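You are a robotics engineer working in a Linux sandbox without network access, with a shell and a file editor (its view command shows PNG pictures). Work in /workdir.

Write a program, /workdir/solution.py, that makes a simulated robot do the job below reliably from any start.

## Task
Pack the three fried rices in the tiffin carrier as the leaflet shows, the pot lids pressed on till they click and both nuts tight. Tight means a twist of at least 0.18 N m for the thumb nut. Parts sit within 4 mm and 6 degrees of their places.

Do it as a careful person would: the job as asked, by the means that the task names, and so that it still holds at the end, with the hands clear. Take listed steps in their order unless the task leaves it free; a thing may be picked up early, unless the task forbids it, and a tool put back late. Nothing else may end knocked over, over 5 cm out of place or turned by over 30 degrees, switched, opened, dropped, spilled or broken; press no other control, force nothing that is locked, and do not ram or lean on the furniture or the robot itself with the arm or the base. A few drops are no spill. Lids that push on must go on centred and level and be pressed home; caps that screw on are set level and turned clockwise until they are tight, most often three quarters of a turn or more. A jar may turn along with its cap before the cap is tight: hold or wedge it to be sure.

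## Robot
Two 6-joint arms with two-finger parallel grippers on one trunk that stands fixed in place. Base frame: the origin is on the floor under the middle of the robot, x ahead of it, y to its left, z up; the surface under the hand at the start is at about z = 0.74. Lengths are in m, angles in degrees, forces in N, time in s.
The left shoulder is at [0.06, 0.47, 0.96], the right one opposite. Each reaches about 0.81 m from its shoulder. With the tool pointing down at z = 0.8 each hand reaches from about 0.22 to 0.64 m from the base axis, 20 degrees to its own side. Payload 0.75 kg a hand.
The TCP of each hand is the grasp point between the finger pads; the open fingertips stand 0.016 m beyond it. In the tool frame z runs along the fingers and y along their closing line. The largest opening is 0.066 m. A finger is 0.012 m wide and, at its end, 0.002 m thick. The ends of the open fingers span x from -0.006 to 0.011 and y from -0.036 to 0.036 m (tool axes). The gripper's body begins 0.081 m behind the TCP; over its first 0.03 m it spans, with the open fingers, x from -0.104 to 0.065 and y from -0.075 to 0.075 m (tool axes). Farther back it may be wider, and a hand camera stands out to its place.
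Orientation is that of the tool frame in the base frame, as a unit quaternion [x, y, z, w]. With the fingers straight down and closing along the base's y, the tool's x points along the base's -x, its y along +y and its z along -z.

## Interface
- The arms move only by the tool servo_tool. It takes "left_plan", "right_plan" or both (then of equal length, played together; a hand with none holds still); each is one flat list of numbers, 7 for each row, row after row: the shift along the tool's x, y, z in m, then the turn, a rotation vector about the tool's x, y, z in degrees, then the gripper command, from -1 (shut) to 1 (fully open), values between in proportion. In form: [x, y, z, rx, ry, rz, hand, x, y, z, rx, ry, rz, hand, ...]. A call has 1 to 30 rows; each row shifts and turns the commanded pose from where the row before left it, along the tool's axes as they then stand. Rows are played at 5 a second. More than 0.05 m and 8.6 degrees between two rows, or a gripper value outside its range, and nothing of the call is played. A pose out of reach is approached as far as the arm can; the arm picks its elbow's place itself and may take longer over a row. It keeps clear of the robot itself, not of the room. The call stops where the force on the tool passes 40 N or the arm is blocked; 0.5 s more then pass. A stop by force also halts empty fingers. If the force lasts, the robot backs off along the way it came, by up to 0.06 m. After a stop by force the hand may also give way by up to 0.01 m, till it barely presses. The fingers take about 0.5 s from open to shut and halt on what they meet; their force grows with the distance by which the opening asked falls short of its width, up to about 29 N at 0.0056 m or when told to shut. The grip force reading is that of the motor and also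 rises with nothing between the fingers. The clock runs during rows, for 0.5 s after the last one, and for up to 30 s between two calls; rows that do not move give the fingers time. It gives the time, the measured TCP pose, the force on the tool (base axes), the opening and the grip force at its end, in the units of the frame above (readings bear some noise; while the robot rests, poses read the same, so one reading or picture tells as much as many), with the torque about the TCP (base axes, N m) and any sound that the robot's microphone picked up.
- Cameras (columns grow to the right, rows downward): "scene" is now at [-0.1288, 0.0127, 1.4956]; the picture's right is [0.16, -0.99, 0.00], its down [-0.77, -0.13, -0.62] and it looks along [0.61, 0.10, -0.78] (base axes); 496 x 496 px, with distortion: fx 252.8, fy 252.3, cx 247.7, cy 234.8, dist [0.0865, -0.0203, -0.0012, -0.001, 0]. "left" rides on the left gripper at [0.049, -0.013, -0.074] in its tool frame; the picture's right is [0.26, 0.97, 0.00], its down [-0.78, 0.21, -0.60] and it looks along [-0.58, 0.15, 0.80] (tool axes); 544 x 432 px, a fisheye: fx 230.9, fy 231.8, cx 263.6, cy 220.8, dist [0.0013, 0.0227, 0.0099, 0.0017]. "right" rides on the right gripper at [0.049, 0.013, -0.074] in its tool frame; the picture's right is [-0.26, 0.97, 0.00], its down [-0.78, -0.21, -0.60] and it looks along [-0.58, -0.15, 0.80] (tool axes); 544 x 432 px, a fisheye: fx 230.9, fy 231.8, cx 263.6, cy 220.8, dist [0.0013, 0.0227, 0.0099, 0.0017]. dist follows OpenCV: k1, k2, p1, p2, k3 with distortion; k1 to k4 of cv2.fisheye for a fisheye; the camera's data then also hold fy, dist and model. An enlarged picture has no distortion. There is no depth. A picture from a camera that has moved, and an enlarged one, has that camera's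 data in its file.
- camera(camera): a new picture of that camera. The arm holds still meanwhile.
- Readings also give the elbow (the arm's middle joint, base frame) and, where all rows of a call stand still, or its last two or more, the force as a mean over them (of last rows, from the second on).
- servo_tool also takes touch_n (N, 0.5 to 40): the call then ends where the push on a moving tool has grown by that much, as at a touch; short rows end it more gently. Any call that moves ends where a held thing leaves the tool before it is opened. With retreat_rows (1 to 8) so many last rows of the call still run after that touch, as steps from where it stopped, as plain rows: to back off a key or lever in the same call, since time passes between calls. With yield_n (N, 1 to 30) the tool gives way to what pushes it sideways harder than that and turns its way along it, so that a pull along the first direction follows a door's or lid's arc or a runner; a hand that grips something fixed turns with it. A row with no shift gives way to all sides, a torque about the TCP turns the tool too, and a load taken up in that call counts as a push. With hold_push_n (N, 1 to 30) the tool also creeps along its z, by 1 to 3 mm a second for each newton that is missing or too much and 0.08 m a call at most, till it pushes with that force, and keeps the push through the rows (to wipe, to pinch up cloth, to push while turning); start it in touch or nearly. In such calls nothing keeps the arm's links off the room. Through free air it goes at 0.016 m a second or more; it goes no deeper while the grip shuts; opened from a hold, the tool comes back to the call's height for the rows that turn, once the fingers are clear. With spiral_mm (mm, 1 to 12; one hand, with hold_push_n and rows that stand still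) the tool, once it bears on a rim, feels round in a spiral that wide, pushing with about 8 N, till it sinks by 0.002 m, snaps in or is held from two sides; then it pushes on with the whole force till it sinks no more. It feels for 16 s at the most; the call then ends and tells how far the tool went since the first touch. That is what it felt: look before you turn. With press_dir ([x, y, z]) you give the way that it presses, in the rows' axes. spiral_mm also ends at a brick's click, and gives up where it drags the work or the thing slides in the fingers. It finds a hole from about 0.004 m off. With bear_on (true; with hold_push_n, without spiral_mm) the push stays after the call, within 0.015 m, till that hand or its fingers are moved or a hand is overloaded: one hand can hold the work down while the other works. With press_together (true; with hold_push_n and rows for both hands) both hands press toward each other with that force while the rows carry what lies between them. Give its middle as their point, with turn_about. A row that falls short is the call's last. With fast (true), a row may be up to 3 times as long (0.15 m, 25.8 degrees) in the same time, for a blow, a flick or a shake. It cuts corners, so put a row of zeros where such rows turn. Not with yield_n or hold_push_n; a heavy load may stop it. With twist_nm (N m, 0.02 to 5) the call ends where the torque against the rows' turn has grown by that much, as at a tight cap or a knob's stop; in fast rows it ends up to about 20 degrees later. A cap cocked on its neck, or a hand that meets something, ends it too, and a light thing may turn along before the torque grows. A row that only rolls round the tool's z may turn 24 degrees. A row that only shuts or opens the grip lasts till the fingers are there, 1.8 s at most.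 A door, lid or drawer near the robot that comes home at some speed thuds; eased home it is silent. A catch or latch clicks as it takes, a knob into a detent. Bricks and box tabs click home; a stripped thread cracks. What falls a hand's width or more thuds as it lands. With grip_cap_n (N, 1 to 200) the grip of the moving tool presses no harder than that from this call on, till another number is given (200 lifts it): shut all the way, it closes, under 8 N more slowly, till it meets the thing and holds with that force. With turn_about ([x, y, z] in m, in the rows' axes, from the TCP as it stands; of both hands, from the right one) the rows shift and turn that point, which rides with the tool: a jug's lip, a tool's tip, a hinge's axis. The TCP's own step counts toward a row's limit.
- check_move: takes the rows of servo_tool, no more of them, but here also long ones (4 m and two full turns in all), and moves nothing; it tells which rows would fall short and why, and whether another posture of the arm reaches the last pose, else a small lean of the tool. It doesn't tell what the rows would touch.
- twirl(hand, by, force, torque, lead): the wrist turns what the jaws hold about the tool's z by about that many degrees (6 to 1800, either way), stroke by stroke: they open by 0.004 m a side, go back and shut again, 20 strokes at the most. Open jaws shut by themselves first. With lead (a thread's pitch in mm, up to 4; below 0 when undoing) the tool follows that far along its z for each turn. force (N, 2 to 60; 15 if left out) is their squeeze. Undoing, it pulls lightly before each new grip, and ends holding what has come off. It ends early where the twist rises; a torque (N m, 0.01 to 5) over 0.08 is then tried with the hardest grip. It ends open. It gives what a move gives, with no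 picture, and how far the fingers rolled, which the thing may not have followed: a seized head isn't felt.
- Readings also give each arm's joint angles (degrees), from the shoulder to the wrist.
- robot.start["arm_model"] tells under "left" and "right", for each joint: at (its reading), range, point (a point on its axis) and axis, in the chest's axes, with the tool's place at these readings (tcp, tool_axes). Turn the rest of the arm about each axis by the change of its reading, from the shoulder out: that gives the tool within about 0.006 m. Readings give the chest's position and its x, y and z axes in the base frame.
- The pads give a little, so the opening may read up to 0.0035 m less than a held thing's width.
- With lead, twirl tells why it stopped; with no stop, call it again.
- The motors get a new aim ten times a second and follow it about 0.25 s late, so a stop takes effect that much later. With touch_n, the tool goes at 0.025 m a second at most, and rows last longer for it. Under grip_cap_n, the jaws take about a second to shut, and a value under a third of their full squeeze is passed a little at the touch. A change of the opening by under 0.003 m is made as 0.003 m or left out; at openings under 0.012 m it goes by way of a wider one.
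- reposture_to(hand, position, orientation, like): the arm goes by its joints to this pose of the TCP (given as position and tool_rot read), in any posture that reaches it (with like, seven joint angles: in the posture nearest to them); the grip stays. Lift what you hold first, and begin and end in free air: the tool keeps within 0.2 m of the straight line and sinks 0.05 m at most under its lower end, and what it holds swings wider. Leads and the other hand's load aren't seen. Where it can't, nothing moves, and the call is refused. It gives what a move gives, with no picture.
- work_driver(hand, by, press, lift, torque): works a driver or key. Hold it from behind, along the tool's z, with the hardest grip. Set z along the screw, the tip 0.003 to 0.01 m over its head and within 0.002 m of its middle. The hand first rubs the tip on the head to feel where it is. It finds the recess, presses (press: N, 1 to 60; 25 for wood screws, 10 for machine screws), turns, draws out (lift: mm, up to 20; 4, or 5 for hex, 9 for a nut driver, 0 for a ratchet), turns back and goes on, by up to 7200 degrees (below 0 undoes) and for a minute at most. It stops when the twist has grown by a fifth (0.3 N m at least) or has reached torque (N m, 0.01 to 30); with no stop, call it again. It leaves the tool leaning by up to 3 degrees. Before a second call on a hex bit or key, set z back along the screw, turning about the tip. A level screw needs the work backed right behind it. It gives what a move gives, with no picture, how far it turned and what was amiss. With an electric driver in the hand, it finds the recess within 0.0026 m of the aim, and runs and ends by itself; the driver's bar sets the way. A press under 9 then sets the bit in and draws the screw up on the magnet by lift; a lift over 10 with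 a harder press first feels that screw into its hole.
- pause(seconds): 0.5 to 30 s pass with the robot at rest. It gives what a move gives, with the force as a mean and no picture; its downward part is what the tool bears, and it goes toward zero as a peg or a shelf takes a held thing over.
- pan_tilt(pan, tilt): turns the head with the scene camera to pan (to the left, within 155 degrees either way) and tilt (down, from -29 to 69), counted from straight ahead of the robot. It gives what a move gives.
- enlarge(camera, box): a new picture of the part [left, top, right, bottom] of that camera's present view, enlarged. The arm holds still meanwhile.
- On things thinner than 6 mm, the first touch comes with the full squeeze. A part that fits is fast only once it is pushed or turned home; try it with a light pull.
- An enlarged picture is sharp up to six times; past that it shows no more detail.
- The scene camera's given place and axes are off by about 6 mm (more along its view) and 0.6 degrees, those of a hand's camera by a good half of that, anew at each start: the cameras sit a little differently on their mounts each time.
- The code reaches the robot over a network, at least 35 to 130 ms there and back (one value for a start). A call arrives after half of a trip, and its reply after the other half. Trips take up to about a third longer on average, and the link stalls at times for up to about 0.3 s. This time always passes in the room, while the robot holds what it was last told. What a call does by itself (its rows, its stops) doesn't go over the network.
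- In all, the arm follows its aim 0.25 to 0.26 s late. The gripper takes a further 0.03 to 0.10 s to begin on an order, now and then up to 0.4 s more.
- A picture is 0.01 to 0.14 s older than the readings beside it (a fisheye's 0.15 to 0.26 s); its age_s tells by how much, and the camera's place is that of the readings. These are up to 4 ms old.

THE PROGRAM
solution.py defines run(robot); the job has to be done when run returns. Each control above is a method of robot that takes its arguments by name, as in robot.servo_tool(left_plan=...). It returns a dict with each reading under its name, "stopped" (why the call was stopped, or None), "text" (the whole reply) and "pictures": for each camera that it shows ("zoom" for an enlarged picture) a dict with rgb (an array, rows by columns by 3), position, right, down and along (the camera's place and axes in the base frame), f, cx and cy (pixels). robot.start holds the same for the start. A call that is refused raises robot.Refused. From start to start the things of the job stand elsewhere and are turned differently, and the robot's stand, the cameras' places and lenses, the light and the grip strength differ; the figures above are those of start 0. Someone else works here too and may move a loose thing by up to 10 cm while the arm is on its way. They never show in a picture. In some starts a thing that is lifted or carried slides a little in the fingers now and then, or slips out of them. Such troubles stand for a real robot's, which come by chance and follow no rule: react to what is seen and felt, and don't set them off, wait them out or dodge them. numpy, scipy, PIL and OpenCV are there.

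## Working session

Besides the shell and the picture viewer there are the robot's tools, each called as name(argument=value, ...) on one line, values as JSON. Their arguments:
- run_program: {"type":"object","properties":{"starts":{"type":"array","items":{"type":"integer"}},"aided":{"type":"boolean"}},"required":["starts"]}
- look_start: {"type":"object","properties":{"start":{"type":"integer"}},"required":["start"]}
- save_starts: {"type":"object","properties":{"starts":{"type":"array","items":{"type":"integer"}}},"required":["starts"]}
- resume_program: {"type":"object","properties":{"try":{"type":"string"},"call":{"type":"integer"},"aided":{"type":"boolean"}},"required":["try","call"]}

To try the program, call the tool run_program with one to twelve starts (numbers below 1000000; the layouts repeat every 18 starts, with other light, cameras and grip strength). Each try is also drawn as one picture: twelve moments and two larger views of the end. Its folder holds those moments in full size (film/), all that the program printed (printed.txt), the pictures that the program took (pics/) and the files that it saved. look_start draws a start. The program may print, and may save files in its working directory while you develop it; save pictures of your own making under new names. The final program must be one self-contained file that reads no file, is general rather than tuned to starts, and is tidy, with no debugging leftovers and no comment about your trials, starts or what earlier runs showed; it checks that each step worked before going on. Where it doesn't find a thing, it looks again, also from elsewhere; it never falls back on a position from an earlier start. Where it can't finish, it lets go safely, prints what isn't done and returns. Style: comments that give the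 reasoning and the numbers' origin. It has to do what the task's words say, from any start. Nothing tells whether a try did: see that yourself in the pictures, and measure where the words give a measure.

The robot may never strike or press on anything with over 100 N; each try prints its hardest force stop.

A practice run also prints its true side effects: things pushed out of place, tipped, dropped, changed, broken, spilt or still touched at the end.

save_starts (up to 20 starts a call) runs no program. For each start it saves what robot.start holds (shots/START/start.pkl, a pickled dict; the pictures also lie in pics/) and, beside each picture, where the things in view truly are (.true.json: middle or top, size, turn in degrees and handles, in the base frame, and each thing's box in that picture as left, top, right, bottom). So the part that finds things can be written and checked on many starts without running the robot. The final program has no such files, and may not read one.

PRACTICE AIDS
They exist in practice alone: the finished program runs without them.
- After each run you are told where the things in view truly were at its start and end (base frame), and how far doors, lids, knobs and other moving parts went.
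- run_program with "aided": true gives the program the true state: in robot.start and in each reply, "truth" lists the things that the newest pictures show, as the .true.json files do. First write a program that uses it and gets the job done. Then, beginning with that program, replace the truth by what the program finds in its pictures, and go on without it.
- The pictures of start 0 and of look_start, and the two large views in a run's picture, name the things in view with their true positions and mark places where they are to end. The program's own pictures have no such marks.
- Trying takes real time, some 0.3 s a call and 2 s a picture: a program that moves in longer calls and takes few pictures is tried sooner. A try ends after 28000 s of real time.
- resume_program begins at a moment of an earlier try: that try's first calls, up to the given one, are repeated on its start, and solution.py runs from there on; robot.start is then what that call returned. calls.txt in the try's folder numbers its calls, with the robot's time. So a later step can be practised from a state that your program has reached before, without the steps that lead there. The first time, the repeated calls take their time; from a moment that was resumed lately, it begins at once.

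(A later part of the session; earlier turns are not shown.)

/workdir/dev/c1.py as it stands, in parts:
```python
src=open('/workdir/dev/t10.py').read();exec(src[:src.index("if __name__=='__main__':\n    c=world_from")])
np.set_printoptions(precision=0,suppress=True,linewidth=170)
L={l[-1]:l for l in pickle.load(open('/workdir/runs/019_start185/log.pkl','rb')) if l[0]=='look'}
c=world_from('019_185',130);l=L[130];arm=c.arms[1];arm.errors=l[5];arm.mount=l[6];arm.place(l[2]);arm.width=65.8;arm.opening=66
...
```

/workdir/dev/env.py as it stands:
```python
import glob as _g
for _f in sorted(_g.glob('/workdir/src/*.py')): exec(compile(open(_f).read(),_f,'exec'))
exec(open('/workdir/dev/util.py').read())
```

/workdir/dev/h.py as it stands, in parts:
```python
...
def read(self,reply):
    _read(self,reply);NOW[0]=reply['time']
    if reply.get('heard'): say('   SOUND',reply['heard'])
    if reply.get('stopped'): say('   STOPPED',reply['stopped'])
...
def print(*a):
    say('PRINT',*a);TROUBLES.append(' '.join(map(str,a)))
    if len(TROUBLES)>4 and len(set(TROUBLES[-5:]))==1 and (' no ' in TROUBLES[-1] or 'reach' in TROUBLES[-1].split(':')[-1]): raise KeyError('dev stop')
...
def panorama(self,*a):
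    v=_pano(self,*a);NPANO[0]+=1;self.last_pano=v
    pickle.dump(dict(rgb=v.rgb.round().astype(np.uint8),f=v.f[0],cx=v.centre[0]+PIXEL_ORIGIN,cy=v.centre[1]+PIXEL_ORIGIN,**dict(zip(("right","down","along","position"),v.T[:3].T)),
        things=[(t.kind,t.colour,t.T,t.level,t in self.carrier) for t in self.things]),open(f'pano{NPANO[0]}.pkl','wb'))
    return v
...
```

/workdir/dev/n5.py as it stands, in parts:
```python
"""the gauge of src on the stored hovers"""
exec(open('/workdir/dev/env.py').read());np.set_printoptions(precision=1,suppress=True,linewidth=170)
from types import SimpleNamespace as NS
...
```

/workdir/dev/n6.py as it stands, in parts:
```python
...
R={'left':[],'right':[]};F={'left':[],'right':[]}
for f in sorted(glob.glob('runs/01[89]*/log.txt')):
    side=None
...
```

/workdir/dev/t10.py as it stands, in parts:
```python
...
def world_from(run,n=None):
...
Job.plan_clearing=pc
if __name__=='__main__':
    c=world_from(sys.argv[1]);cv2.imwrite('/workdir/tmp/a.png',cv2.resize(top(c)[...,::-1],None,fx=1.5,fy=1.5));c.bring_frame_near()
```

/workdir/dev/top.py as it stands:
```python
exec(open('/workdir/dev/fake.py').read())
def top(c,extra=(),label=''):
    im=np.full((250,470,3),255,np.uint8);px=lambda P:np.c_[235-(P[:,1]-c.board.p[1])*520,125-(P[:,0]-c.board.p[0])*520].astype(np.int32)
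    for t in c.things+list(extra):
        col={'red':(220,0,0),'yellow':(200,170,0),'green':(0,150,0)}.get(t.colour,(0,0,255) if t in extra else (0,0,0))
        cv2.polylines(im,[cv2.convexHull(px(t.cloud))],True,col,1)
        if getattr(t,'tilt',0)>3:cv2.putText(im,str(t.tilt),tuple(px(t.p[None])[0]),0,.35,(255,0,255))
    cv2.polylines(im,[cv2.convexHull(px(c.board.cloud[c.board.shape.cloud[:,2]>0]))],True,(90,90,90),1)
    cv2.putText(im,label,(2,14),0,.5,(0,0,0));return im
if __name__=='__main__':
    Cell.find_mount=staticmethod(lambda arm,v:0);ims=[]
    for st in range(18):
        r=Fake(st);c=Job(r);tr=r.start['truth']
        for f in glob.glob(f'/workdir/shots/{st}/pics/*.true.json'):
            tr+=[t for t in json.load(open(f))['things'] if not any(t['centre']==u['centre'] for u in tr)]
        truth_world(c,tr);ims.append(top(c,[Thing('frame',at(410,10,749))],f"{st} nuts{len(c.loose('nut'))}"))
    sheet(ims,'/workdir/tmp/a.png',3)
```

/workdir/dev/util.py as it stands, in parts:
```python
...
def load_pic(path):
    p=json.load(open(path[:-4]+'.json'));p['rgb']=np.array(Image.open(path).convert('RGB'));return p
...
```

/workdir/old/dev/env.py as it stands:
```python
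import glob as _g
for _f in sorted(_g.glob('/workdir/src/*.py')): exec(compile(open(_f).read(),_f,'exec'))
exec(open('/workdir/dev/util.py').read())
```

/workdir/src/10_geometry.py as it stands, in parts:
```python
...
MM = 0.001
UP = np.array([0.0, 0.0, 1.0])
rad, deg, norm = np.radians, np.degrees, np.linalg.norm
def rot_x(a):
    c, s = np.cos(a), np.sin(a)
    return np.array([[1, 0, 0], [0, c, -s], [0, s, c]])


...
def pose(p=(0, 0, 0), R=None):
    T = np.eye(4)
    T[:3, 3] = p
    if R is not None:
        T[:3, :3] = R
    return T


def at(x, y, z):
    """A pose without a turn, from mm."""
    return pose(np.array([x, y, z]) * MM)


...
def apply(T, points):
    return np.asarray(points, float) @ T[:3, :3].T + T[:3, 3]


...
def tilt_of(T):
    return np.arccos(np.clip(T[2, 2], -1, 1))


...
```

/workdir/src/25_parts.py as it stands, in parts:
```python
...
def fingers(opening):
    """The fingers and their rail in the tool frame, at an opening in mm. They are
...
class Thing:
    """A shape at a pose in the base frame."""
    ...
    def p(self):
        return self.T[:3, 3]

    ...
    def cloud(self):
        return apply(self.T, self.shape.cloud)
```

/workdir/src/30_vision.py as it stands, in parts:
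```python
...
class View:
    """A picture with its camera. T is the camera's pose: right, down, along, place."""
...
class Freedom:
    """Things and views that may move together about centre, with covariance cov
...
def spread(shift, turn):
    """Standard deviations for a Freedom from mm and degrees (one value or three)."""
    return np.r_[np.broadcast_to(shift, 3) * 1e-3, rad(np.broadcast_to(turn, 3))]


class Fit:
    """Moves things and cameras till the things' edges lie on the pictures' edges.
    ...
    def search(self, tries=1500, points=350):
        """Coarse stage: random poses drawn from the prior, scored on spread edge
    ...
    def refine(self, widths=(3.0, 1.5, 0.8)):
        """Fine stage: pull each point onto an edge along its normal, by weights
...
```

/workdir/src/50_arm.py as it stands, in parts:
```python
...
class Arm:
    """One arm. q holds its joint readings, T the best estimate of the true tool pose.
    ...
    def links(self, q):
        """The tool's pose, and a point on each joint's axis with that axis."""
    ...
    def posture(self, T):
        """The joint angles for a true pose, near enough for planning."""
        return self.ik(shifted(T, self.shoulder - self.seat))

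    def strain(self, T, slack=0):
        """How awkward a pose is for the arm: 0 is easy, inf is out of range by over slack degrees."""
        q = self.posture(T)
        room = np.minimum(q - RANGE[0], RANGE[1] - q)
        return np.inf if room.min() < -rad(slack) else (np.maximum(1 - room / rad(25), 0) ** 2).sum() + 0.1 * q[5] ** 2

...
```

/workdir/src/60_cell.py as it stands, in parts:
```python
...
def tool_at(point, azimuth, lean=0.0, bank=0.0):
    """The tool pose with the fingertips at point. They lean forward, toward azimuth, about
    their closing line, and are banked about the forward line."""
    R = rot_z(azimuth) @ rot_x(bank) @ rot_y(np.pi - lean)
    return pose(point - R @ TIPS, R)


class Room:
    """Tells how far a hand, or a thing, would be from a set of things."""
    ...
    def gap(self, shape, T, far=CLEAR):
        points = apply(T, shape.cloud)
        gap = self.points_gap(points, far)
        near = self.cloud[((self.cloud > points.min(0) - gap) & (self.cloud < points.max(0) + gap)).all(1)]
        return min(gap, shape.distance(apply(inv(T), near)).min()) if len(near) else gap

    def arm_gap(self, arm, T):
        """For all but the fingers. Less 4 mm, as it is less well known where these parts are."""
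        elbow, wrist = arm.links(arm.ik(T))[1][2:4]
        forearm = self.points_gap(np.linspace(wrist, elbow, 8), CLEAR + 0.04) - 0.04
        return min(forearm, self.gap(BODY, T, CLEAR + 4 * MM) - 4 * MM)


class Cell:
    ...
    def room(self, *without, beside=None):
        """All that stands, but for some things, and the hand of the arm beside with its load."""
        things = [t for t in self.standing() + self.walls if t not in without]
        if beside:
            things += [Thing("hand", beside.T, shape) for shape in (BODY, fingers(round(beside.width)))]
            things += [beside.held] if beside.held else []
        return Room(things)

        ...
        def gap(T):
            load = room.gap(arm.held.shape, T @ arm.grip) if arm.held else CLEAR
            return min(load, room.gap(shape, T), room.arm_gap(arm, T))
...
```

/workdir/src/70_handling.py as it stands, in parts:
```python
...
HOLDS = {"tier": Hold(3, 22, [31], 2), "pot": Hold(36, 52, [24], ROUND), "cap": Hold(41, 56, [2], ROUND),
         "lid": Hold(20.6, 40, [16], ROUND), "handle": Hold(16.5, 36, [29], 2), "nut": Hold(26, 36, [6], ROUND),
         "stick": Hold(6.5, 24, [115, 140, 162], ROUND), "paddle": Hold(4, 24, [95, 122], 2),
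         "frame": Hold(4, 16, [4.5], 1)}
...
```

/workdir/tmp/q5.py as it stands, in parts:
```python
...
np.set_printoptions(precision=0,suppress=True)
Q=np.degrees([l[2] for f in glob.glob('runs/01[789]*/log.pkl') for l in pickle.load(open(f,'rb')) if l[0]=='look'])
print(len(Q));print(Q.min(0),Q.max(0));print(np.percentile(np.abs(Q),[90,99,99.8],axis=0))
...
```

```bash
cd /workdir && cat dev/util.py | head -30; cat > dev/n7.py <<'EOF'
"""flip test on stored hovers"""
exec(open('/workdir/dev/env.py').read());np.set_printoptions(precision=2,suppress=True,linewidth=170)
import re
from types import SimpleNamespace as NS
def test(nut,view,hand,others):
    given, floor, scores = nut.T, nut.cloud[:, 2].min(), []
    for nut.T in (given, given @ pose(UP * 19.5 * MM, rot_x(np.pi))):
        fit = Fit([view], [nut], [Freedom([nut], nut.middle, spread(2, 4))], [hand]+others).search(800).refine()
        scores.append((fit.score+fit.near,fit.seen[nut]))
    nut.T=given;return scores
for d in sorted(glob.glob('/workdir/runs/01[79]_*')):
    L={l[-1]:l for l in pickle.load(open(d+'/log.pkl','rb')) if l[0]=='look'};lines=open(d+'/log.txt').read().split('\n');want=False
    Z=[(f,json.load(open(f))) for f in sorted(glob.glob(d+'/pics/*_zoom.json'))]
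    for s in lines:
        if 'GRAB' in s: want=' nut ' in s
        m=re.search(r'\] L(\d+) ',s)
        if m and want and int(m[1]) in L:
            want=False;l=L[int(m[1])];arm=NS(shoulder=np.array([.06,.47 if l[1]=='left' else -.47,.96]));Tr=Arm.links(arm,l[2])[0]
            f,j=min(Z,key=lambda z:norm(z[1]['position']-apply(Tr,[.049,-.013 if l[1]=='left' else .013,-.074])))
            if norm(j['position']-apply(Tr,[.049,-.013 if l[1]=='left' else .013,-.074]))>.004: continue
            view=View(load_pic(f[:-5]+'.png'),l[3]@l[6]);th=[Thing(k,T,colour=c) for k,c,T,*_ in l[8]]
            nut=min([t for t in th if t.kind=='nut'],key=lambda t:norm(t.p-l[3][:3,3]));hand=Thing('hand',l[3],fingers(round(l[7])))
            a=test(nut,view,hand,[]);b=test(nut,view,hand,[t for t in th if t is not nut])
            print(d[-8:],m[1],f't{deg(tilt_of(nut.T)):.0f}',s[s.index('| nut')+6:][:9],f'{a[0][0]:.2f} {a[1][0]:.2f} d{a[1][0]-a[0][0]:.2f} | {b[0][0]:.2f} {b[1][0]:.2f} d{b[1][0]-b[0][0]:.2f} n{b[0][1]}/{a[0][1]}',flush=True)
EOF
timeout 500 python dev/n7.py
```

```text
import glob,json,pickle,time,sys,os
from PIL import Image
def load_pic(path):
    p=json.load(open(path[:-4]+'.json'));p['rgb']=np.array(Image.open(path).convert('RGB'));return p
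def draw(view,things,blockers=(),scale=2,gap=3,gain=1.0,crop=None,col=(0,255,255)):
    f=Fit([view],things,[],blockers);f.pick(gap)
    im=cv2.resize(np.clip(view.rgb*float(gain),0,255).astype(np.uint8),None,fx=scale,fy=scale,interpolation=cv2.INTER_CUBIC)
    for v,o,uv,n,J in f.linearise():
        for u in ((uv+.5)*scale).astype(int):
            if 0<=u[1]<im.shape[0] and 0<=u[0]<im.shape[1]: im[u[1]-(scale>2):u[1]+1,u[0]-(scale>2):u[0]+1]=col
    if crop is not None:
        c=(np.array(crop)*scale).astype(int);im=im[max(c[1],0):c[3],max(c[0],0):c[2]]
    return im
def sheet(ims,out,cols=2):
    h=max(i.shape[0] for i in ims);w=max(i.shape[1] for i in ims);M=np.zeros((h*((len(ims)+cols-1)//cols),w*cols,3),np.uint8)
    for k,i in enumerate(ims): M[k//cols*h:k//cols*h+i.shape[0],k%cols*w:k%cols*w+i.shape[1]]=i
    Image.fromarray(M).save(out)
np.set_printoptions(precision=4,suppress=True,linewidth=170)
KIND={'tier':'tier','pot':'pot','pot lid':'cap','carrier lid':'lid','carrier handle':'handle','thumb nut':'nut','chopstick':'stick','paddle':'paddle'}
def world(truth,tilted=False):
    th=[]
    for t in truth:
        k=KIND.get(t['name']) or KIND.get(t['name'].split()[-1])
        if k and (t['tilt']<3 or tilted):
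            yaw=t['yaw']+90
            th.append(Thing(k,pose([*t['centre'][:2],.749],rot_z(rad(yaw))),colour=t['name'].split()[0] if k in('tier','pot') else None))
    lid=[t for t in th if t.kind=='lid'][0].p
    B=np.array([lid[0]+.1,lid[1]+.165,.749])
    return th+[Thing('board',pose(B)),Thing('frame',pose(B+[.04,0,0]))]
start165 97 t0 0.53/321  1.23 0.83 d-0.41 | 1.23 0.83 d-0.41 n242/242
start165 102 t0 0.47/302  1.03 0.70 d-0.33 | 1.03 0.70 d-0.33 n228/228
start165 128 t89 0.50/339  1.15 0.94 d-0.22 | 1.15 0.94 d-0.22 n289/289
_start54 124 t0 0.60/302  1.30 0.84 d-0.46 | 1.30 0.84 d-0.46 n226/226
_start54 129 t0 0.48/318  1.09 0.75 d-0.35 | 1.09 0.75 d-0.35 n247/247
_start54 148 t16 0.60/294  1.34 0.80 d-0.54 | 1.35 0.80 d-0.56 n217/225
_start54 153 t0 0.47/317  1.18 0.72 d-0.46 | 1.18 0.72 d-0.46 n248/248
_start58 95 t0 0.50/284  1.17 0.76 d-0.41 | 1.17 0.76 d-0.41 n215/215
_start58 100 t0 0.52/321  1.12 0.72 d-0.41 | 1.12 0.72 d-0.41 n248/248
_start58 120 t50 0.57/316  1.26 0.77 d-0.48 | 1.27 0.77 d-0.49 n245/246
_start58 124 t0 0.55/295  1.11 0.73 d-0.38 | 1.11 0.73 d-0.38 n239/239
_start58 129 t0 0.52/316  1.17 0.72 d-0.44 | 1.17 0.72 d-0.44 n245/245
_start61 101 t16 0.56/305  1.22 0.72 d-0.50 | 1.22 0.72 d-0.50 n240/240
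_start61 106 t0 0.52/307  1.17 0.77 d-0.40 | 1.17 0.77 d-0.40 n236/236
_start61 128 t0 0.52/307  1.16 0.77 d-0.39 | 1.16 0.77 d-0.39 n227/227
_start61 133 t0 0.50/315  1.15 0.71 d-0.44 | 1.15 0.71 d-0.44 n247/247
_start62 109 t52 0.55/316  1.22 0.80 d-0.43 | 1.22 0.80 d-0.43 n253/253
_start62 114 t0 0.52/286  1.13 0.78 d-0.35 | 1.13 0.78 d-0.35 n221/221
_start62 119 t0 0.48/317  1.06 0.71 d-0.35 | 1.06 0.71 d-0.35 n242/242
_start62 163 t0 0.49/286  1.11 0.68 d-0.43 | 1.11 0.68 d-0.43 n214/214
_start62 196 t14 0.55/320  1.20 0.71 d-0.49 | 1.20 0.71 d-0.49 n251/251
_start62 201 t0 0.50/312  1.15 0.71 d-0.44 | 1.15 0.71 d-0.44 n248/248
_start65 111 t56 0.50/315  1.11 0.80 d-0.30 | 1.11 0.80 d-0.30 n245/245
_start65 115 t0 0.66/309  1.42 1.11 d-0.31 | 1.53 1.11 d-0.42 n199/227
_start65 120 t0 0.46/316  1.06 0.71 d-0.35 | 1.06 0.71 d-0.35 n247/247
_start65 155 t89 0.59/311  1.30 0.82 d-0.48 | 1.30 0.82 d-0.48 n238/238
_start65 159 t0 0.52/324  1.13 0.74 d-0.38 | 1.13 0.74 d-0.38 n250/250
_start67 113 t0 0.01/307  0.03 0.03 d0.00 | 0.03 0.03 d0.00 n245/245
_start67 115 t0 0.56/303  1.26 0.75 d-0.50 | 1.26 0.75 d-0.50 n234/234
_start67 120 t0 0.49/303  1.15 0.72 d-0.44 | 1.15 0.72 d-0.44 n228/228
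_start67 161 t92 0.57/296  1.33 1.25 d-0.08 | 1.33 1.25 d-0.08 n229/229
_start67 165 t0 0.46/332  1.12 0.82 d-0.30 | 1.12 0.82 d-0.30 n250/250
_start67 183 t13 0.52/283  1.12 0.82 d-0.30 | 1.12 0.82 d-0.30 n215/215
_start67 188 t0 0.47/312  1.10 0.67 d-0.43 | 1.10 0.67 d-0.43 n248/248
_start67 199 t27 0.55/302  1.22 0.75 d-0.47 | 1.22 0.75 d-0.47 n241/241
_start67 204 t0 0.49/314  1.11 0.72 d-0.39 | 1.11 0.72 d-0.39 n250/250
_start67 236 t0 0.48/319  1.13 0.72 d-0.40 | 1.13 0.72 d-0.40 n248/248
_start67 270 t0 0.49/319  1.11 0.72 d-0.40 | 1.11 0.72 d-0.40 n249/249
_start77 97 t0 0.60/302  1.31 0.85 d-0.46 | 1.31 0.85 d-0.46 n225/225
_start77 102 t0 0.49/319  1.10 0.75 d-0.35 | 1.10 0.75 d-0.35 n250/250
_start77 131 t57 0.54/276  1.16 1.12 d-0.04 | 1.30 1.12 d-0.18 n193/227
_start77 135 t89 0.48/346  1.11 0.95 d-0.16 | 1.11 0.98 d-0.13 n295/295
_start77 139 t90 0.40/306  0.93 1.14 d0.21 | 0.93 1.14 d0.21 n237/237
_start77 143 t0 0.53/315  1.18 1.24 d0.06 | 1.18 1.24 d0.06 n239/239
_start77 154 t80 0.05/195  0.11 0.09 d-0.02 | 0.11 0.09 d-0.02 n148/148
_start77 160 t8 0.30/317  0.68 0.61 d-0.08 | 0.68 0.61 d-0.08 n232/232
_start77 167 t58 0.02/284  0.06 0.13 d0.07 | 0.06 0.13 d0.07 n241/241
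start180 111 t0 0.58/302  1.29 0.72 d-0.56 | 1.27 0.72 d-0.54 n240/239
start180 116 t0 0.48/319  1.14 0.73 d-0.41 | 1.14 0.73 d-0.41 n251/251
start180 128 t14 0.57/309  1.30 0.76 d-0.53 | 1.29 0.76 d-0.53 n239/239
start180 133 t0 0.49/315  1.21 0.74 d-0.47 | 1.21 0.74 d-0.47 n249/249
start182 105 t0 0.54/307  1.23 0.80 d-0.43 | 1.23 0.80 d-0.43 n239/239
start182 108 t0 0.56/304  1.28 0.83 d-0.44 | 1.28 0.83 d-0.44 n229/229
start182 113 t0 0.50/322  1.13 0.71 d-0.41 | 1.13 0.71 d-0.41 n250/250
start182 125 t47 0.53/319  1.14 0.86 d-0.28 | 1.14 0.86 d-0.28 n253/253
start182 129 t2 0.49/319  1.12 0.73 d-0.39 | 1.12 0.73 d-0.39 n247/247
start183 108 t0 0.49/316  1.15 0.72 d-0.43 | 1.15 0.72 d-0.43 n249/249
start183 113 t0 0.48/274  1.11 0.69 d-0.42 | 1.11 0.69 d-0.42 n206/206
start183 131 t90 0.53/354  1.20 0.91 d-0.29 | 1.20 0.91 d-0.29 n282/282
start183 135 t0 0.52/319  1.18 0.69 d-0.49 | 1.18 0.69 d-0.49 n250/250
start185 106 t0 0.55/311  1.28 0.73 d-0.55 | 1.28 0.73 d-0.55 n240/240
start185 111 t0 0.52/321  1.11 0.71 d-0.41 | 1.11 0.71 d-0.41 n248/248
start185 122 t54 0.69/171  0.86 0.91 d0.04 | 1.46 1.11 d-0.35 n124/227
start185 123 t128 0.33/426  0.72 1.25 d0.53 | 0.72 1.25 d0.53 n343/343Traceback (most recent call last):
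  File "/workdir/dev/n7.py", line 24, in <module>
    print(d[-8:],m[1],f't{deg(tilt_of(nut.T)):.0f}',s[s.index('| nut')+6:][:9],f'{a[0][0]:.2f} {a[1][0]:.2f} d{a[1][0]-a[0][0]:.2f} | {b[0][0]:.2f} {b[1][0]:.2f} d{b[1][0]-b[0][0]:.2f} n{b[0][1]}/{a[0][1]}',flush=True)
                                                      ~~~~~~~^^^^^^^^^
ValueError: substring not found
```

```bash
cd /workdir && cat > dev/c2.py <<'EOF'
src=open('/workdir/dev/t10.py').read();exec(src[:src.index("if __name__=='__main__':\n    c=world_from")])
np.set_printoptions(precision=1,suppress=True,linewidth=170)
L={l[-1]:l for l in pickle.load(open('/workdir/runs/019_start185/log.pkl','rb')) if l[0]=='look'}
c=world_from('019_185',122);l=L[123];arm=c.arms[1];arm.errors=l[5];arm.mount=l[6]
nut=[t for t in c.things if t.kind=='nut' and t.p[2]<.8][0]
T3=[T for k,col,T,*_ in L[123][8] if k=='nut' and T[2,3]<.8][0]@pose(UP * 19.5 * MM, rot_x(np.pi))
print('122',nut.middle*1e3,nut.T[:3,2]*100,'123',apply(T3,nut.shape.middle)*1e3,T3[:3,2]*100,'board',c.board.p*1e3,'seat',arm.seat*1e3, nut.cloud[:,2].min())
opening, floor = HOLDS["nut"].opening, [c.board, c.walls[0]]
near, low, options = c.room(nut, *floor), Room(floor), []
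for turn, lean, skew, depth in product(rad(range(0, 360, 10)), rad(range(-180, 180, 8)), rad(range(-24, 25, 12)), (4, 1)):
    grasp = tool_at(UP * 9.75 * MM, turn, lean, skew) @ at(0, 0, depth);T = nut.T @ grasp
    if T[2,2]>-.3 or arm.strain(T,5)==np.inf: continue
    way = [nut.T @ grasp @ at(0, 0, -back) for back in (0, 18, 36)]
    graze=-low.gap(fingers(opening), way[0]) / MM
    if graze>6: continue
    la=min(low.arm_gap(arm,P) for P in way);g=min(min(near.gap(fingers(opening), P), near.arm_gap(arm, P)) for P in way)
    if la>-.004 and g>-.004: options.append((abs(lean) + 3 * T[2, 1] ** 2 + 15 * skew ** 2 + 1 / depth,deg(turn),deg(lean),deg(skew),depth,graze,la*1e3,g*1e3,T[2,2]*100,T[2,1]*100,*deg(arm.posture(T)),max(arm.strain(P,5) for P in way)))
print('cost turn lean skew depth graze low near tz ty q... strain',len(options))
for o in sorted(options)[:60]: print(np.array(o))
EOF
python dev/c2.py
```

```text
122 [ 631.4 -300.7  751.4] [81.2  4.2 58.2] 123 [ 633.4 -300.1  752.1] [78.4 -2.9 62. ] board [456.4  31.8 749. ] seat [  62.8 -470.4  962.3] 0.7399680263500181
cost turn lean skew depth graze low near tz ty q... strain 6
[  5.   30.   60.   24.    4.    2.2  20.   -2.9 -80.4  59.4   4.3  66.2  44.3  38.7  72.1  -7.3   1.6]
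[  5.5  40.   68.   24.    4.    4.2  17.7   3.6 -71.   70.2   2.1  64.2  52.6  49.5  67.1 -20.8   1.2]
[  5.5 220.  -68.  -24.    4.    4.1  20.   -3.2 -71.  -70.2   2.2  62.6  56.2  50.1  65.9 157.6   2.3]
[  5.7  30.   60.   24.    1.   -0.2  20.   -2.9 -80.4  59.4   4.2  65.9  44.5  38.6  72.3  -7.3   1.5]
[  6.3  40.   68.   24.    1.    2.1  20.    3.5 -71.   70.2   1.9  63.9  52.8  49.4  67.3 -20.9   1.2]
[  6.3 220.  -68.  -24.    1.    2.   20.   -3.  -71.  -70.2   2.   62.2  56.4  50.   66.1 157.5   2.3]
```

```bash
cd /workdir && wc -l src/* && cat src/60_cell*
```

```text
    17 src/00_head.py
   104 src/10_geometry.py
   135 src/20_shapes.py
   198 src/25_parts.py
   254 src/30_vision.py
   179 src/40_finding.py
   246 src/50_arm.py
   290 src/60_cell.py
   160 src/65_survey.py
   307 src/70_handling.py
   530 src/80_job.py
  2420 total
# ---------------------------------------------------------------- seeing and finding the way
CLEAR = 0.02            # the room that the hand keeps on its way


def tool_at(point, azimuth, lean=0.0, bank=0.0):
    """The tool pose with the fingertips at point. They lean forward, toward azimuth, about
    their closing line, and are banked about the forward line."""
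    R = rot_z(azimuth) @ rot_x(bank) @ rot_y(np.pi - lean)
    return pose(point - R @ TIPS, R)


class Room:
    """Tells how far a hand, or a thing, would be from a set of things."""

    def __init__(self, things):
        self.things = [(t.shape, inv(t.T)) for t in things]
        clouds = [t.cloud for t in things]
        self.cloud = np.vstack(clouds)
        self.low, self.high = (np.array([f(c, 0) for c in clouds]) for f in (np.min, np.max))

    def points_gap(self, points, far):
        gap = far
        for k in np.flatnonzero(((self.low < points.max(0) + far) & (self.high > points.min(0) - far)).all(1)):
            near = points[((points > self.low[k] - gap) & (points < self.high[k] + gap)).all(1)]
            if len(near):
                gap = min(gap, self.things[k][0].distance(apply(self.things[k][1], near)).min())
        return gap

    def gap(self, shape, T, far=CLEAR):
        points = apply(T, shape.cloud)
        gap = self.points_gap(points, far)
        near = self.cloud[((self.cloud > points.min(0) - gap) & (self.cloud < points.max(0) + gap)).all(1)]
        return min(gap, shape.distance(apply(inv(T), near)).min()) if len(near) else gap

    def arm_gap(self, arm, T):
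        """For all but the fingers. Less 4 mm, as it is less well known where these parts are."""
        elbow, wrist = arm.links(arm.ik(T))[1][2:4]
        forearm = self.points_gap(np.linspace(wrist, elbow, 8), CLEAR + 0.04) - 0.04
        return min(forearm, self.gap(BODY, T, CLEAR + 4 * MM) - 4 * MM)


class Cell:
    """The robot and what it knows of the table."""

    def __init__(self, robot):
        self.robot = robot
        self.arms = [Arm(robot, "left"), Arm(robot, "right")]
        self.things = []        # all that has been found, the board too
        self.carrier = []       # the frame, then the parts that are packed in it
        self.board = self.head = None       # head is the head camera's view, once it is set
        # Walls are kept clear of, but not looked for. Till the board is found, all the room
        # up to the tips of the rods counts as one; then comes the robot's own trunk.
        unknown, trunk = Shape(), Shape()
        unknown.box((150, 900), (-700, 800), (700, 945))
        trunk.box((-200, 180), (-300, 300), (500, 862))
        self.walls = [Thing("wall", pose(), unknown), Thing("wall", pose(), trunk)]
        for arm in self.arms:
            self.find_mount(arm, View(robot.start["pictures"][arm.name]))

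    @staticmethod
    def find_mount(arm, view):
        """Where the hand camera truly sits in the tool frame, from the fingers in its picture."""
        given = inv(arm.fk(arm.q)) @ view.T
        hand, found = Thing("hand", pose(), fingers(round(arm.width))), []
        for start in [np.zeros(3), *(np.eye(3) * 5 * MM), *(np.eye(3) * -5 * MM)]:
            view.T = given
            freedom = Freedom([view], view.T[:3, 3], spread(5, 0.35))
            fit = Fit([view], [hand], [freedom])
            fit.move_to(np.linalg.solve(freedom.root, np.r_[start, 0, 0, 0]))
            fit.search(800).refine()
            found.append((fit.score - 0.003 * fit.x @ fit.x, view.T))
        arm.mount, arm.lens = max(found, key=lambda f: f[0])[1], view

    def set_board(self, board):
        """With the board come the table and the leaflet that stands behind it."""
        around = Shape()
        around.box((-400, 600), (-700, 900), (-100, -9))
        around.box((190, 300), (-270, 270), (-9, 350))
        self.board, self.walls[0] = board, Thing("wall", board.T, around)

    def standing(self):
        return [t for t in self.things if all(t is not arm.held for arm in self.arms)]

    def loose(self, kind=None, colour=None):
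        return [t for t in self.things if t not in self.carrier and t is not self.board
                and kind in (None, t.kind) and colour in (None, t.colour)]

    def room(self, *without, beside=None):
        """All that stands, but for some things, and the hand of the arm beside with its load."""
        things = [t for t in self.standing() + self.walls if t not in without]
        if beside:
            things += [Thing("hand", beside.T, shape) for shape in (BODY, fingers(round(beside.width)))]
            things += [beside.held] if beside.held else []
        return Room(things)

    def close_up(self, camera, view, centre, radius):
        """An enlarged picture of a ball in the view, or None where it lies too far out."""
        uv = view.project(np.array([centre]))[0]
        half = max(view.f[0] * radius / norm(centre - view.T[:3, 3]), 32)
        if not view.shows(uv[None], 10)[0] or (view.model == "fisheye" and norm(uv - view.centre) + 1.4 * half > 240):
            return None
        box = np.clip(np.r_[uv - half, uv + half], 0, [view.width, view.height] * 2).round().astype(int)
        return View(self.robot.enlarge(camera=camera, box=box.tolist())["pictures"]["zoom"], view.T)

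    def look(self, arm, *targets, close=(), loose=(3, 2), helper=None, afar=()):
        """Take a picture with the hand camera, and fit to it what the hand holds, the
        hand itself and the targets, which may have moved by loose (mm, degrees).

        close and afar list balls (centre, radius) for the hand's and the head's camera to enlarge.
        With a helper, that arm's camera looks too. Returns the fit."""
        arms, held = [arm, helper] if helper else [arm], [arm.held] if arm.held else []
        hands, wide, views, moving = [], [], [], []
        for a in arms:
            doubt = a.doubt()
            own = [View(self.robot.camera(camera=a.name)["pictures"][a.name], a.T @ a.mount)]
            own += [v for v in (self.close_up(a.name, own[0], *ball) for ball in close) if v]
            hands.append(Thing("hand", a.T, fingers(max(0, round(a.width)))))
            moving.append(Freedom(hands[-1:] + own + held * (a is arm), a.T[:3, 3], doubt))
            wide, views = wide + own[:1], views + own
        heads = [v for v in (self.close_up("scene", self.head, *ball) for ball in afar) if v]
        for view in heads:
            view.screens = [Thing("hand", arm.T, BODY)]
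        views, everything = views + heads, self.standing() + held + hands
        groups = [[t] for t in self.loose() if t in self.standing()] + [self.carrier]
        sought = [g for g in groups if set(g) & set(targets)]

        def in_hand(scale):
            """The pads keep a thing centred and square to them, but it can swing about the closing line."""
            axes, swing = np.kron(np.eye(2), hands[0].T[:3, :3]), 1.5 if arm.held.kind in SMALL else 3
            sizes = scale * spread((1.5, 0.5, 1.5), (1.5, swing, 2))
            return Freedom(held, apply(hands[0].T, TIPS), axes @ np.diag(sizes ** 2) @ axes.T)

        def on_board(group, shift, turn):
            rise, tilt = (0.1, 0.01) if group is self.carrier else (0.5, 0.1) if group[0].level else (shift, 1.5 * turn)
            if group[0].kind in CUTLERY and group[0].level:         # seen edge-on it shows little, but the rack holds it
                shift, tilt, turn = shift / 6, turn / 12, turn / 4
            elif group[0].kind in CUTLERY and tilt_of(group[0].T) < rad(20):    # it leans, or hangs, in the holder
                shift, rise, tilt = shift / 4, 3 * shift, turn / 3
            return Freedom(group, group[0].p, spread((shift, shift, rise), (tilt, tilt, turn)))

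        def fit_held(grip, scale):
            arm.held.T = hands[0].T @ grip
            fit = Fit(views, held, [in_hand(scale)], everything).search(1000).refine()
            return fit, inv(hands[0].T) @ arm.held.T

        stages = [Fit([v], self.standing(), [m], everything).search().refine((3.0, 1.5)) for v, m in zip(wide, moving)]
        if held:
            # Starting from the pose in which it was taken keeps small errors from adding up.
            # Only where another pose fits clearly better has the thing slid in the fingers.
            usual, slid = fit_held(arm.anchor, 1), fit_held(arm.grip, 3)
            if slid[0].score > usual[0].score + 0.07:
                arm.anchor = slid[1]
                usual = fit_held(arm.anchor, 1)
            arm.held.T = hands[0].T @ usual[1]
            stages.append(usual[0])
        for group in sought:
            Fit(views, group, [on_board(group, *loose)], everything).search(1000).refine((3.0, 1.5))
        # At last all of it together, so that the errors of the map do not bend the hand's pose.
        x, mapped = np.concatenate([s.x for s in stages]), {t: t.T for g in groups if g not in sought for t in g}
        for stage in stages[:len(arms)]:
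            stage.move_to(0 * stage.x)
        if held:
            arm.held.T = hands[0].T @ arm.anchor
            stages[-1].freedoms[0].centre = apply(hands[0].T, TIPS)
        freedoms = [s.freedoms[0] for s in stages] + [on_board(g, *(loose if g in sought else (0.8, 0.5))) for g in groups]
        freedoms += [Freedom([v], v.T[:3, 3], spread(0.5, 0.04)) for v in heads]
        fit = Fit(views, self.standing() + held, freedoms, hands)
        fit.move_to(np.r_[x, np.zeros(len(fit.x) - len(x))])
        fit.refine((3.5, 2.3) * bool(helper) + (2.5,) * len(heads) + (1.5, 1.0, 0.7))
        for thing, T in mapped.items():
            thing.T = T
        if held:
            arm.grip = inv(hands[0].T) @ arm.held.T
        for a, hand, freedom in zip(arms, hands, moving):
            a.learn(hand.T, freedom.cov)
        return fit

    def sight(self, arm, thing, loose=(3, 2), least=0.35, **seeing):
        """Like look, but the thing has to show. If it does not, it is looked for farther round."""
        before = {t: t.T for t in self.standing()}
        for doubt in (loose, (9, 6)):
            fit = self.look(arm, thing, loose=doubt, **seeing)
            if fit.share(self.carrier if thing in self.carrier else [thing]) >= least:
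                return fit
            for t, T in before.items():
                t.T = T
        raise Trouble(f"the {thing} is not seen where it was", thing)

    @staticmethod
    def awkward(arm, T, rise, opening=0, room=None, slack=0):
        """The cost of working at tool pose T and up to rise over it. It is inf where the
        arm's range, or 2 mm of room, is missed by over slack (degrees, mm)."""
        poses = [raised(T, h) for h in np.linspace(0, rise, 2 + int(rise / 0.05))]
        cost = max(arm.strain(P, slack) for P in poses)
        if room and cost < np.inf:
            tips = min(room.gap(fingers(opening), P) for P in poses)
            rest = min(room.arm_gap(arm, P) for P in poses)
            cost += np.inf if min(tips, rest) < (2 - slack) * MM else 2 * (1 - min(2 * tips, rest) / CLEAR) ** 2
        return cost

    @staticmethod
    def arch(arm, start, goal, level, radius):
        """A way from start to goal: up to level, round the shoulder within radius, and down."""
        def drawn_in(T, radius):
            wrist = T[:3, 3] - T[:3, 2] * HAND - arm.seat
            out = norm(wrist[:2]) - min(radius, np.sqrt(max(0.598 ** 2 - wrist[2] ** 2, 0)))
            return shifted(T, -max(out, 0) * unit(wrist * [1, 1, 0]))

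        ups = [[drawn_in(P, 1) for P in [T] + blend(T, raised(T, level - T[2, 3]), 0.03)] for T in (start, goal)]
        A, B = (drawn_in(up[-1], radius) for up in ups)
        a, b = (T[:3, 3] - arm.shoulder for T in (A, B))
        a, b = (np.array([np.arctan2(v[1], v[0]), norm(v[:2])]) for v in (a, b))
        # Turning about the vertical keeps a load level. The joints tell which way round it goes.
        change, turn = arm.posture(B) - arm.posture(A), B[:3, :3] @ A[:3, :3].T
        spin = change[0] - change[5] + wrap(yaw_of(turn) - change[0] + change[5])
        rest = rotvec(rot_z(-spin) @ turn)
        n = int(max(norm((b - a) * [0.55, 1]) / 0.035, (abs(spin) + norm(rest)) / rad(7.5))) + 1
        across = []
        for s in np.arange(1, n + 1) / n:
            azimuth, out = a + s * (b - a)
            p = np.r_[(arm.shoulder + out * heading(azimuth))[:2], level]
            across.append(drawn_in(pose(p, rot_z(s * spin) @ rot(s * rest) @ A[:3, :3]), 1))
        path = [start]
        for T in ups[0][1:] + [A] + across + ups[1][:0:-1] + [goal]:
            if np.abs(T - path[-1]).max() > 1e-5:
                path += blend(path[-1], T, 0.04, rad(8))
        return path[1:] or [goal]

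    def other(self, arm):
        return self.arms[arm is self.arms[0]]

    def gaps(self, arm, opening):
        """A function that tells the room round this arm and its load at a tool pose."""
        room = self.room(beside=self.other(arm))
        shape = fingers(round(arm.width if arm.held else max(arm.width, opening)))

        def gap(T):
            load = room.gap(arm.held.shape, T @ arm.grip) if arm.held else CLEAR
            return min(load, room.gap(shape, T), room.arm_gap(arm, T))
        return gap

    def route(self, arm, goal, opening):
        """The lowest arch to goal that keeps clear of everything, or None. Where the
        way straight up is barred, it begins or ends with a short step aside."""
        gap = self.gaps(arm, opening)
        ends = [(T, gap(T)) for T in (arm.T, goal)]

        def clear(T):   # near its ends, the way need only be as clear as they are
            return gap(T) >= min(CLEAR, *(g + 0.15 * norm(T[:2, 3] - E[:2, 3]) for E, g in ends)) - 3 * MM

        def passable(path):
            qs = np.array([arm.posture(T) for T in path])
            within = (qs[1:] > RANGE[0] - rad(6)).all() and (qs[1:] < RANGE[1] + rad(6)).all()
            return within and np.abs(np.diff(qs, axis=0)).max() < rad(35) and all(clear(T) for T in path[1::2] + path[::2])

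        def by_way_of(A, B):
            first, last = (blend(*pair, 0.015) if pair[0] is not pair[1] else [] for pair in ((arm.T, A), (B, goal)))
            rises = np.arange(-int(abs(A[2, 3] - B[2, 3]) / 0.03), 10) * 0.03
            for rise, radius in sorted(product(rises, (0.6, 0.5, 0.4, 0.3)), key=lambda c: abs(c[0]) + (c[0] < 0) - 0.5 * c[1]):
                path = first + self.arch(arm, A, B, max(A[2, 3], B[2, 3]) + rise, radius) + last
                if passable([arm.T] + path):
                    return path
            return None

        def doors(T):
            steps = np.random.default_rng(0).normal([0, 0, 0.02, 0, 0, 0], [0.04, 0.04, 0.02, 0, 0, rad(12)], (60, 6))
            found = [D for D in (twisted(T, step) for step in steps) if passable([T] + blend(T, D, 0.012))]
            return [T] + sorted(found, key=lambda D: 2 * MM * min(arm.strain(raised(D, 0.04)), 5) - gap(D) - gap(raised(D, 0.05)))[:3]

        path = by_way_of(arm.T, goal)
        for pair in () if path else list(product(doors(arm.T), doors(goal)))[:0:-1]:
            path = path or by_way_of(*pair)
        return path

    def travel(self, arm, goal, opening=None):
        """Go to goal. The other arm makes way first, unless it is at work."""
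        if not self.other(arm).held and norm(goal[:2, 3] - arm.shoulder[:2]) > 0.25:
            self.park(self.other(arm))
        opening = arm.opening if opening is None else opening
        path = self.route(arm, goal, opening)
        if not path:
            raise Trouble(f"no clear way for the {arm.name} arm")
        arm.opening = opening
        arm.follow(path)

    def park(self, arm):
        """Beside the robot, where the hand is out of the other's way and of the head's view."""
        place = tool_at(np.array([0.25, 1.17 * arm.shoulder[1], 1.04]), 0.0)
        if norm(arm.T[:3, 3] - place[:3, 3]) > 0.04:
            self.travel(arm, place)
```

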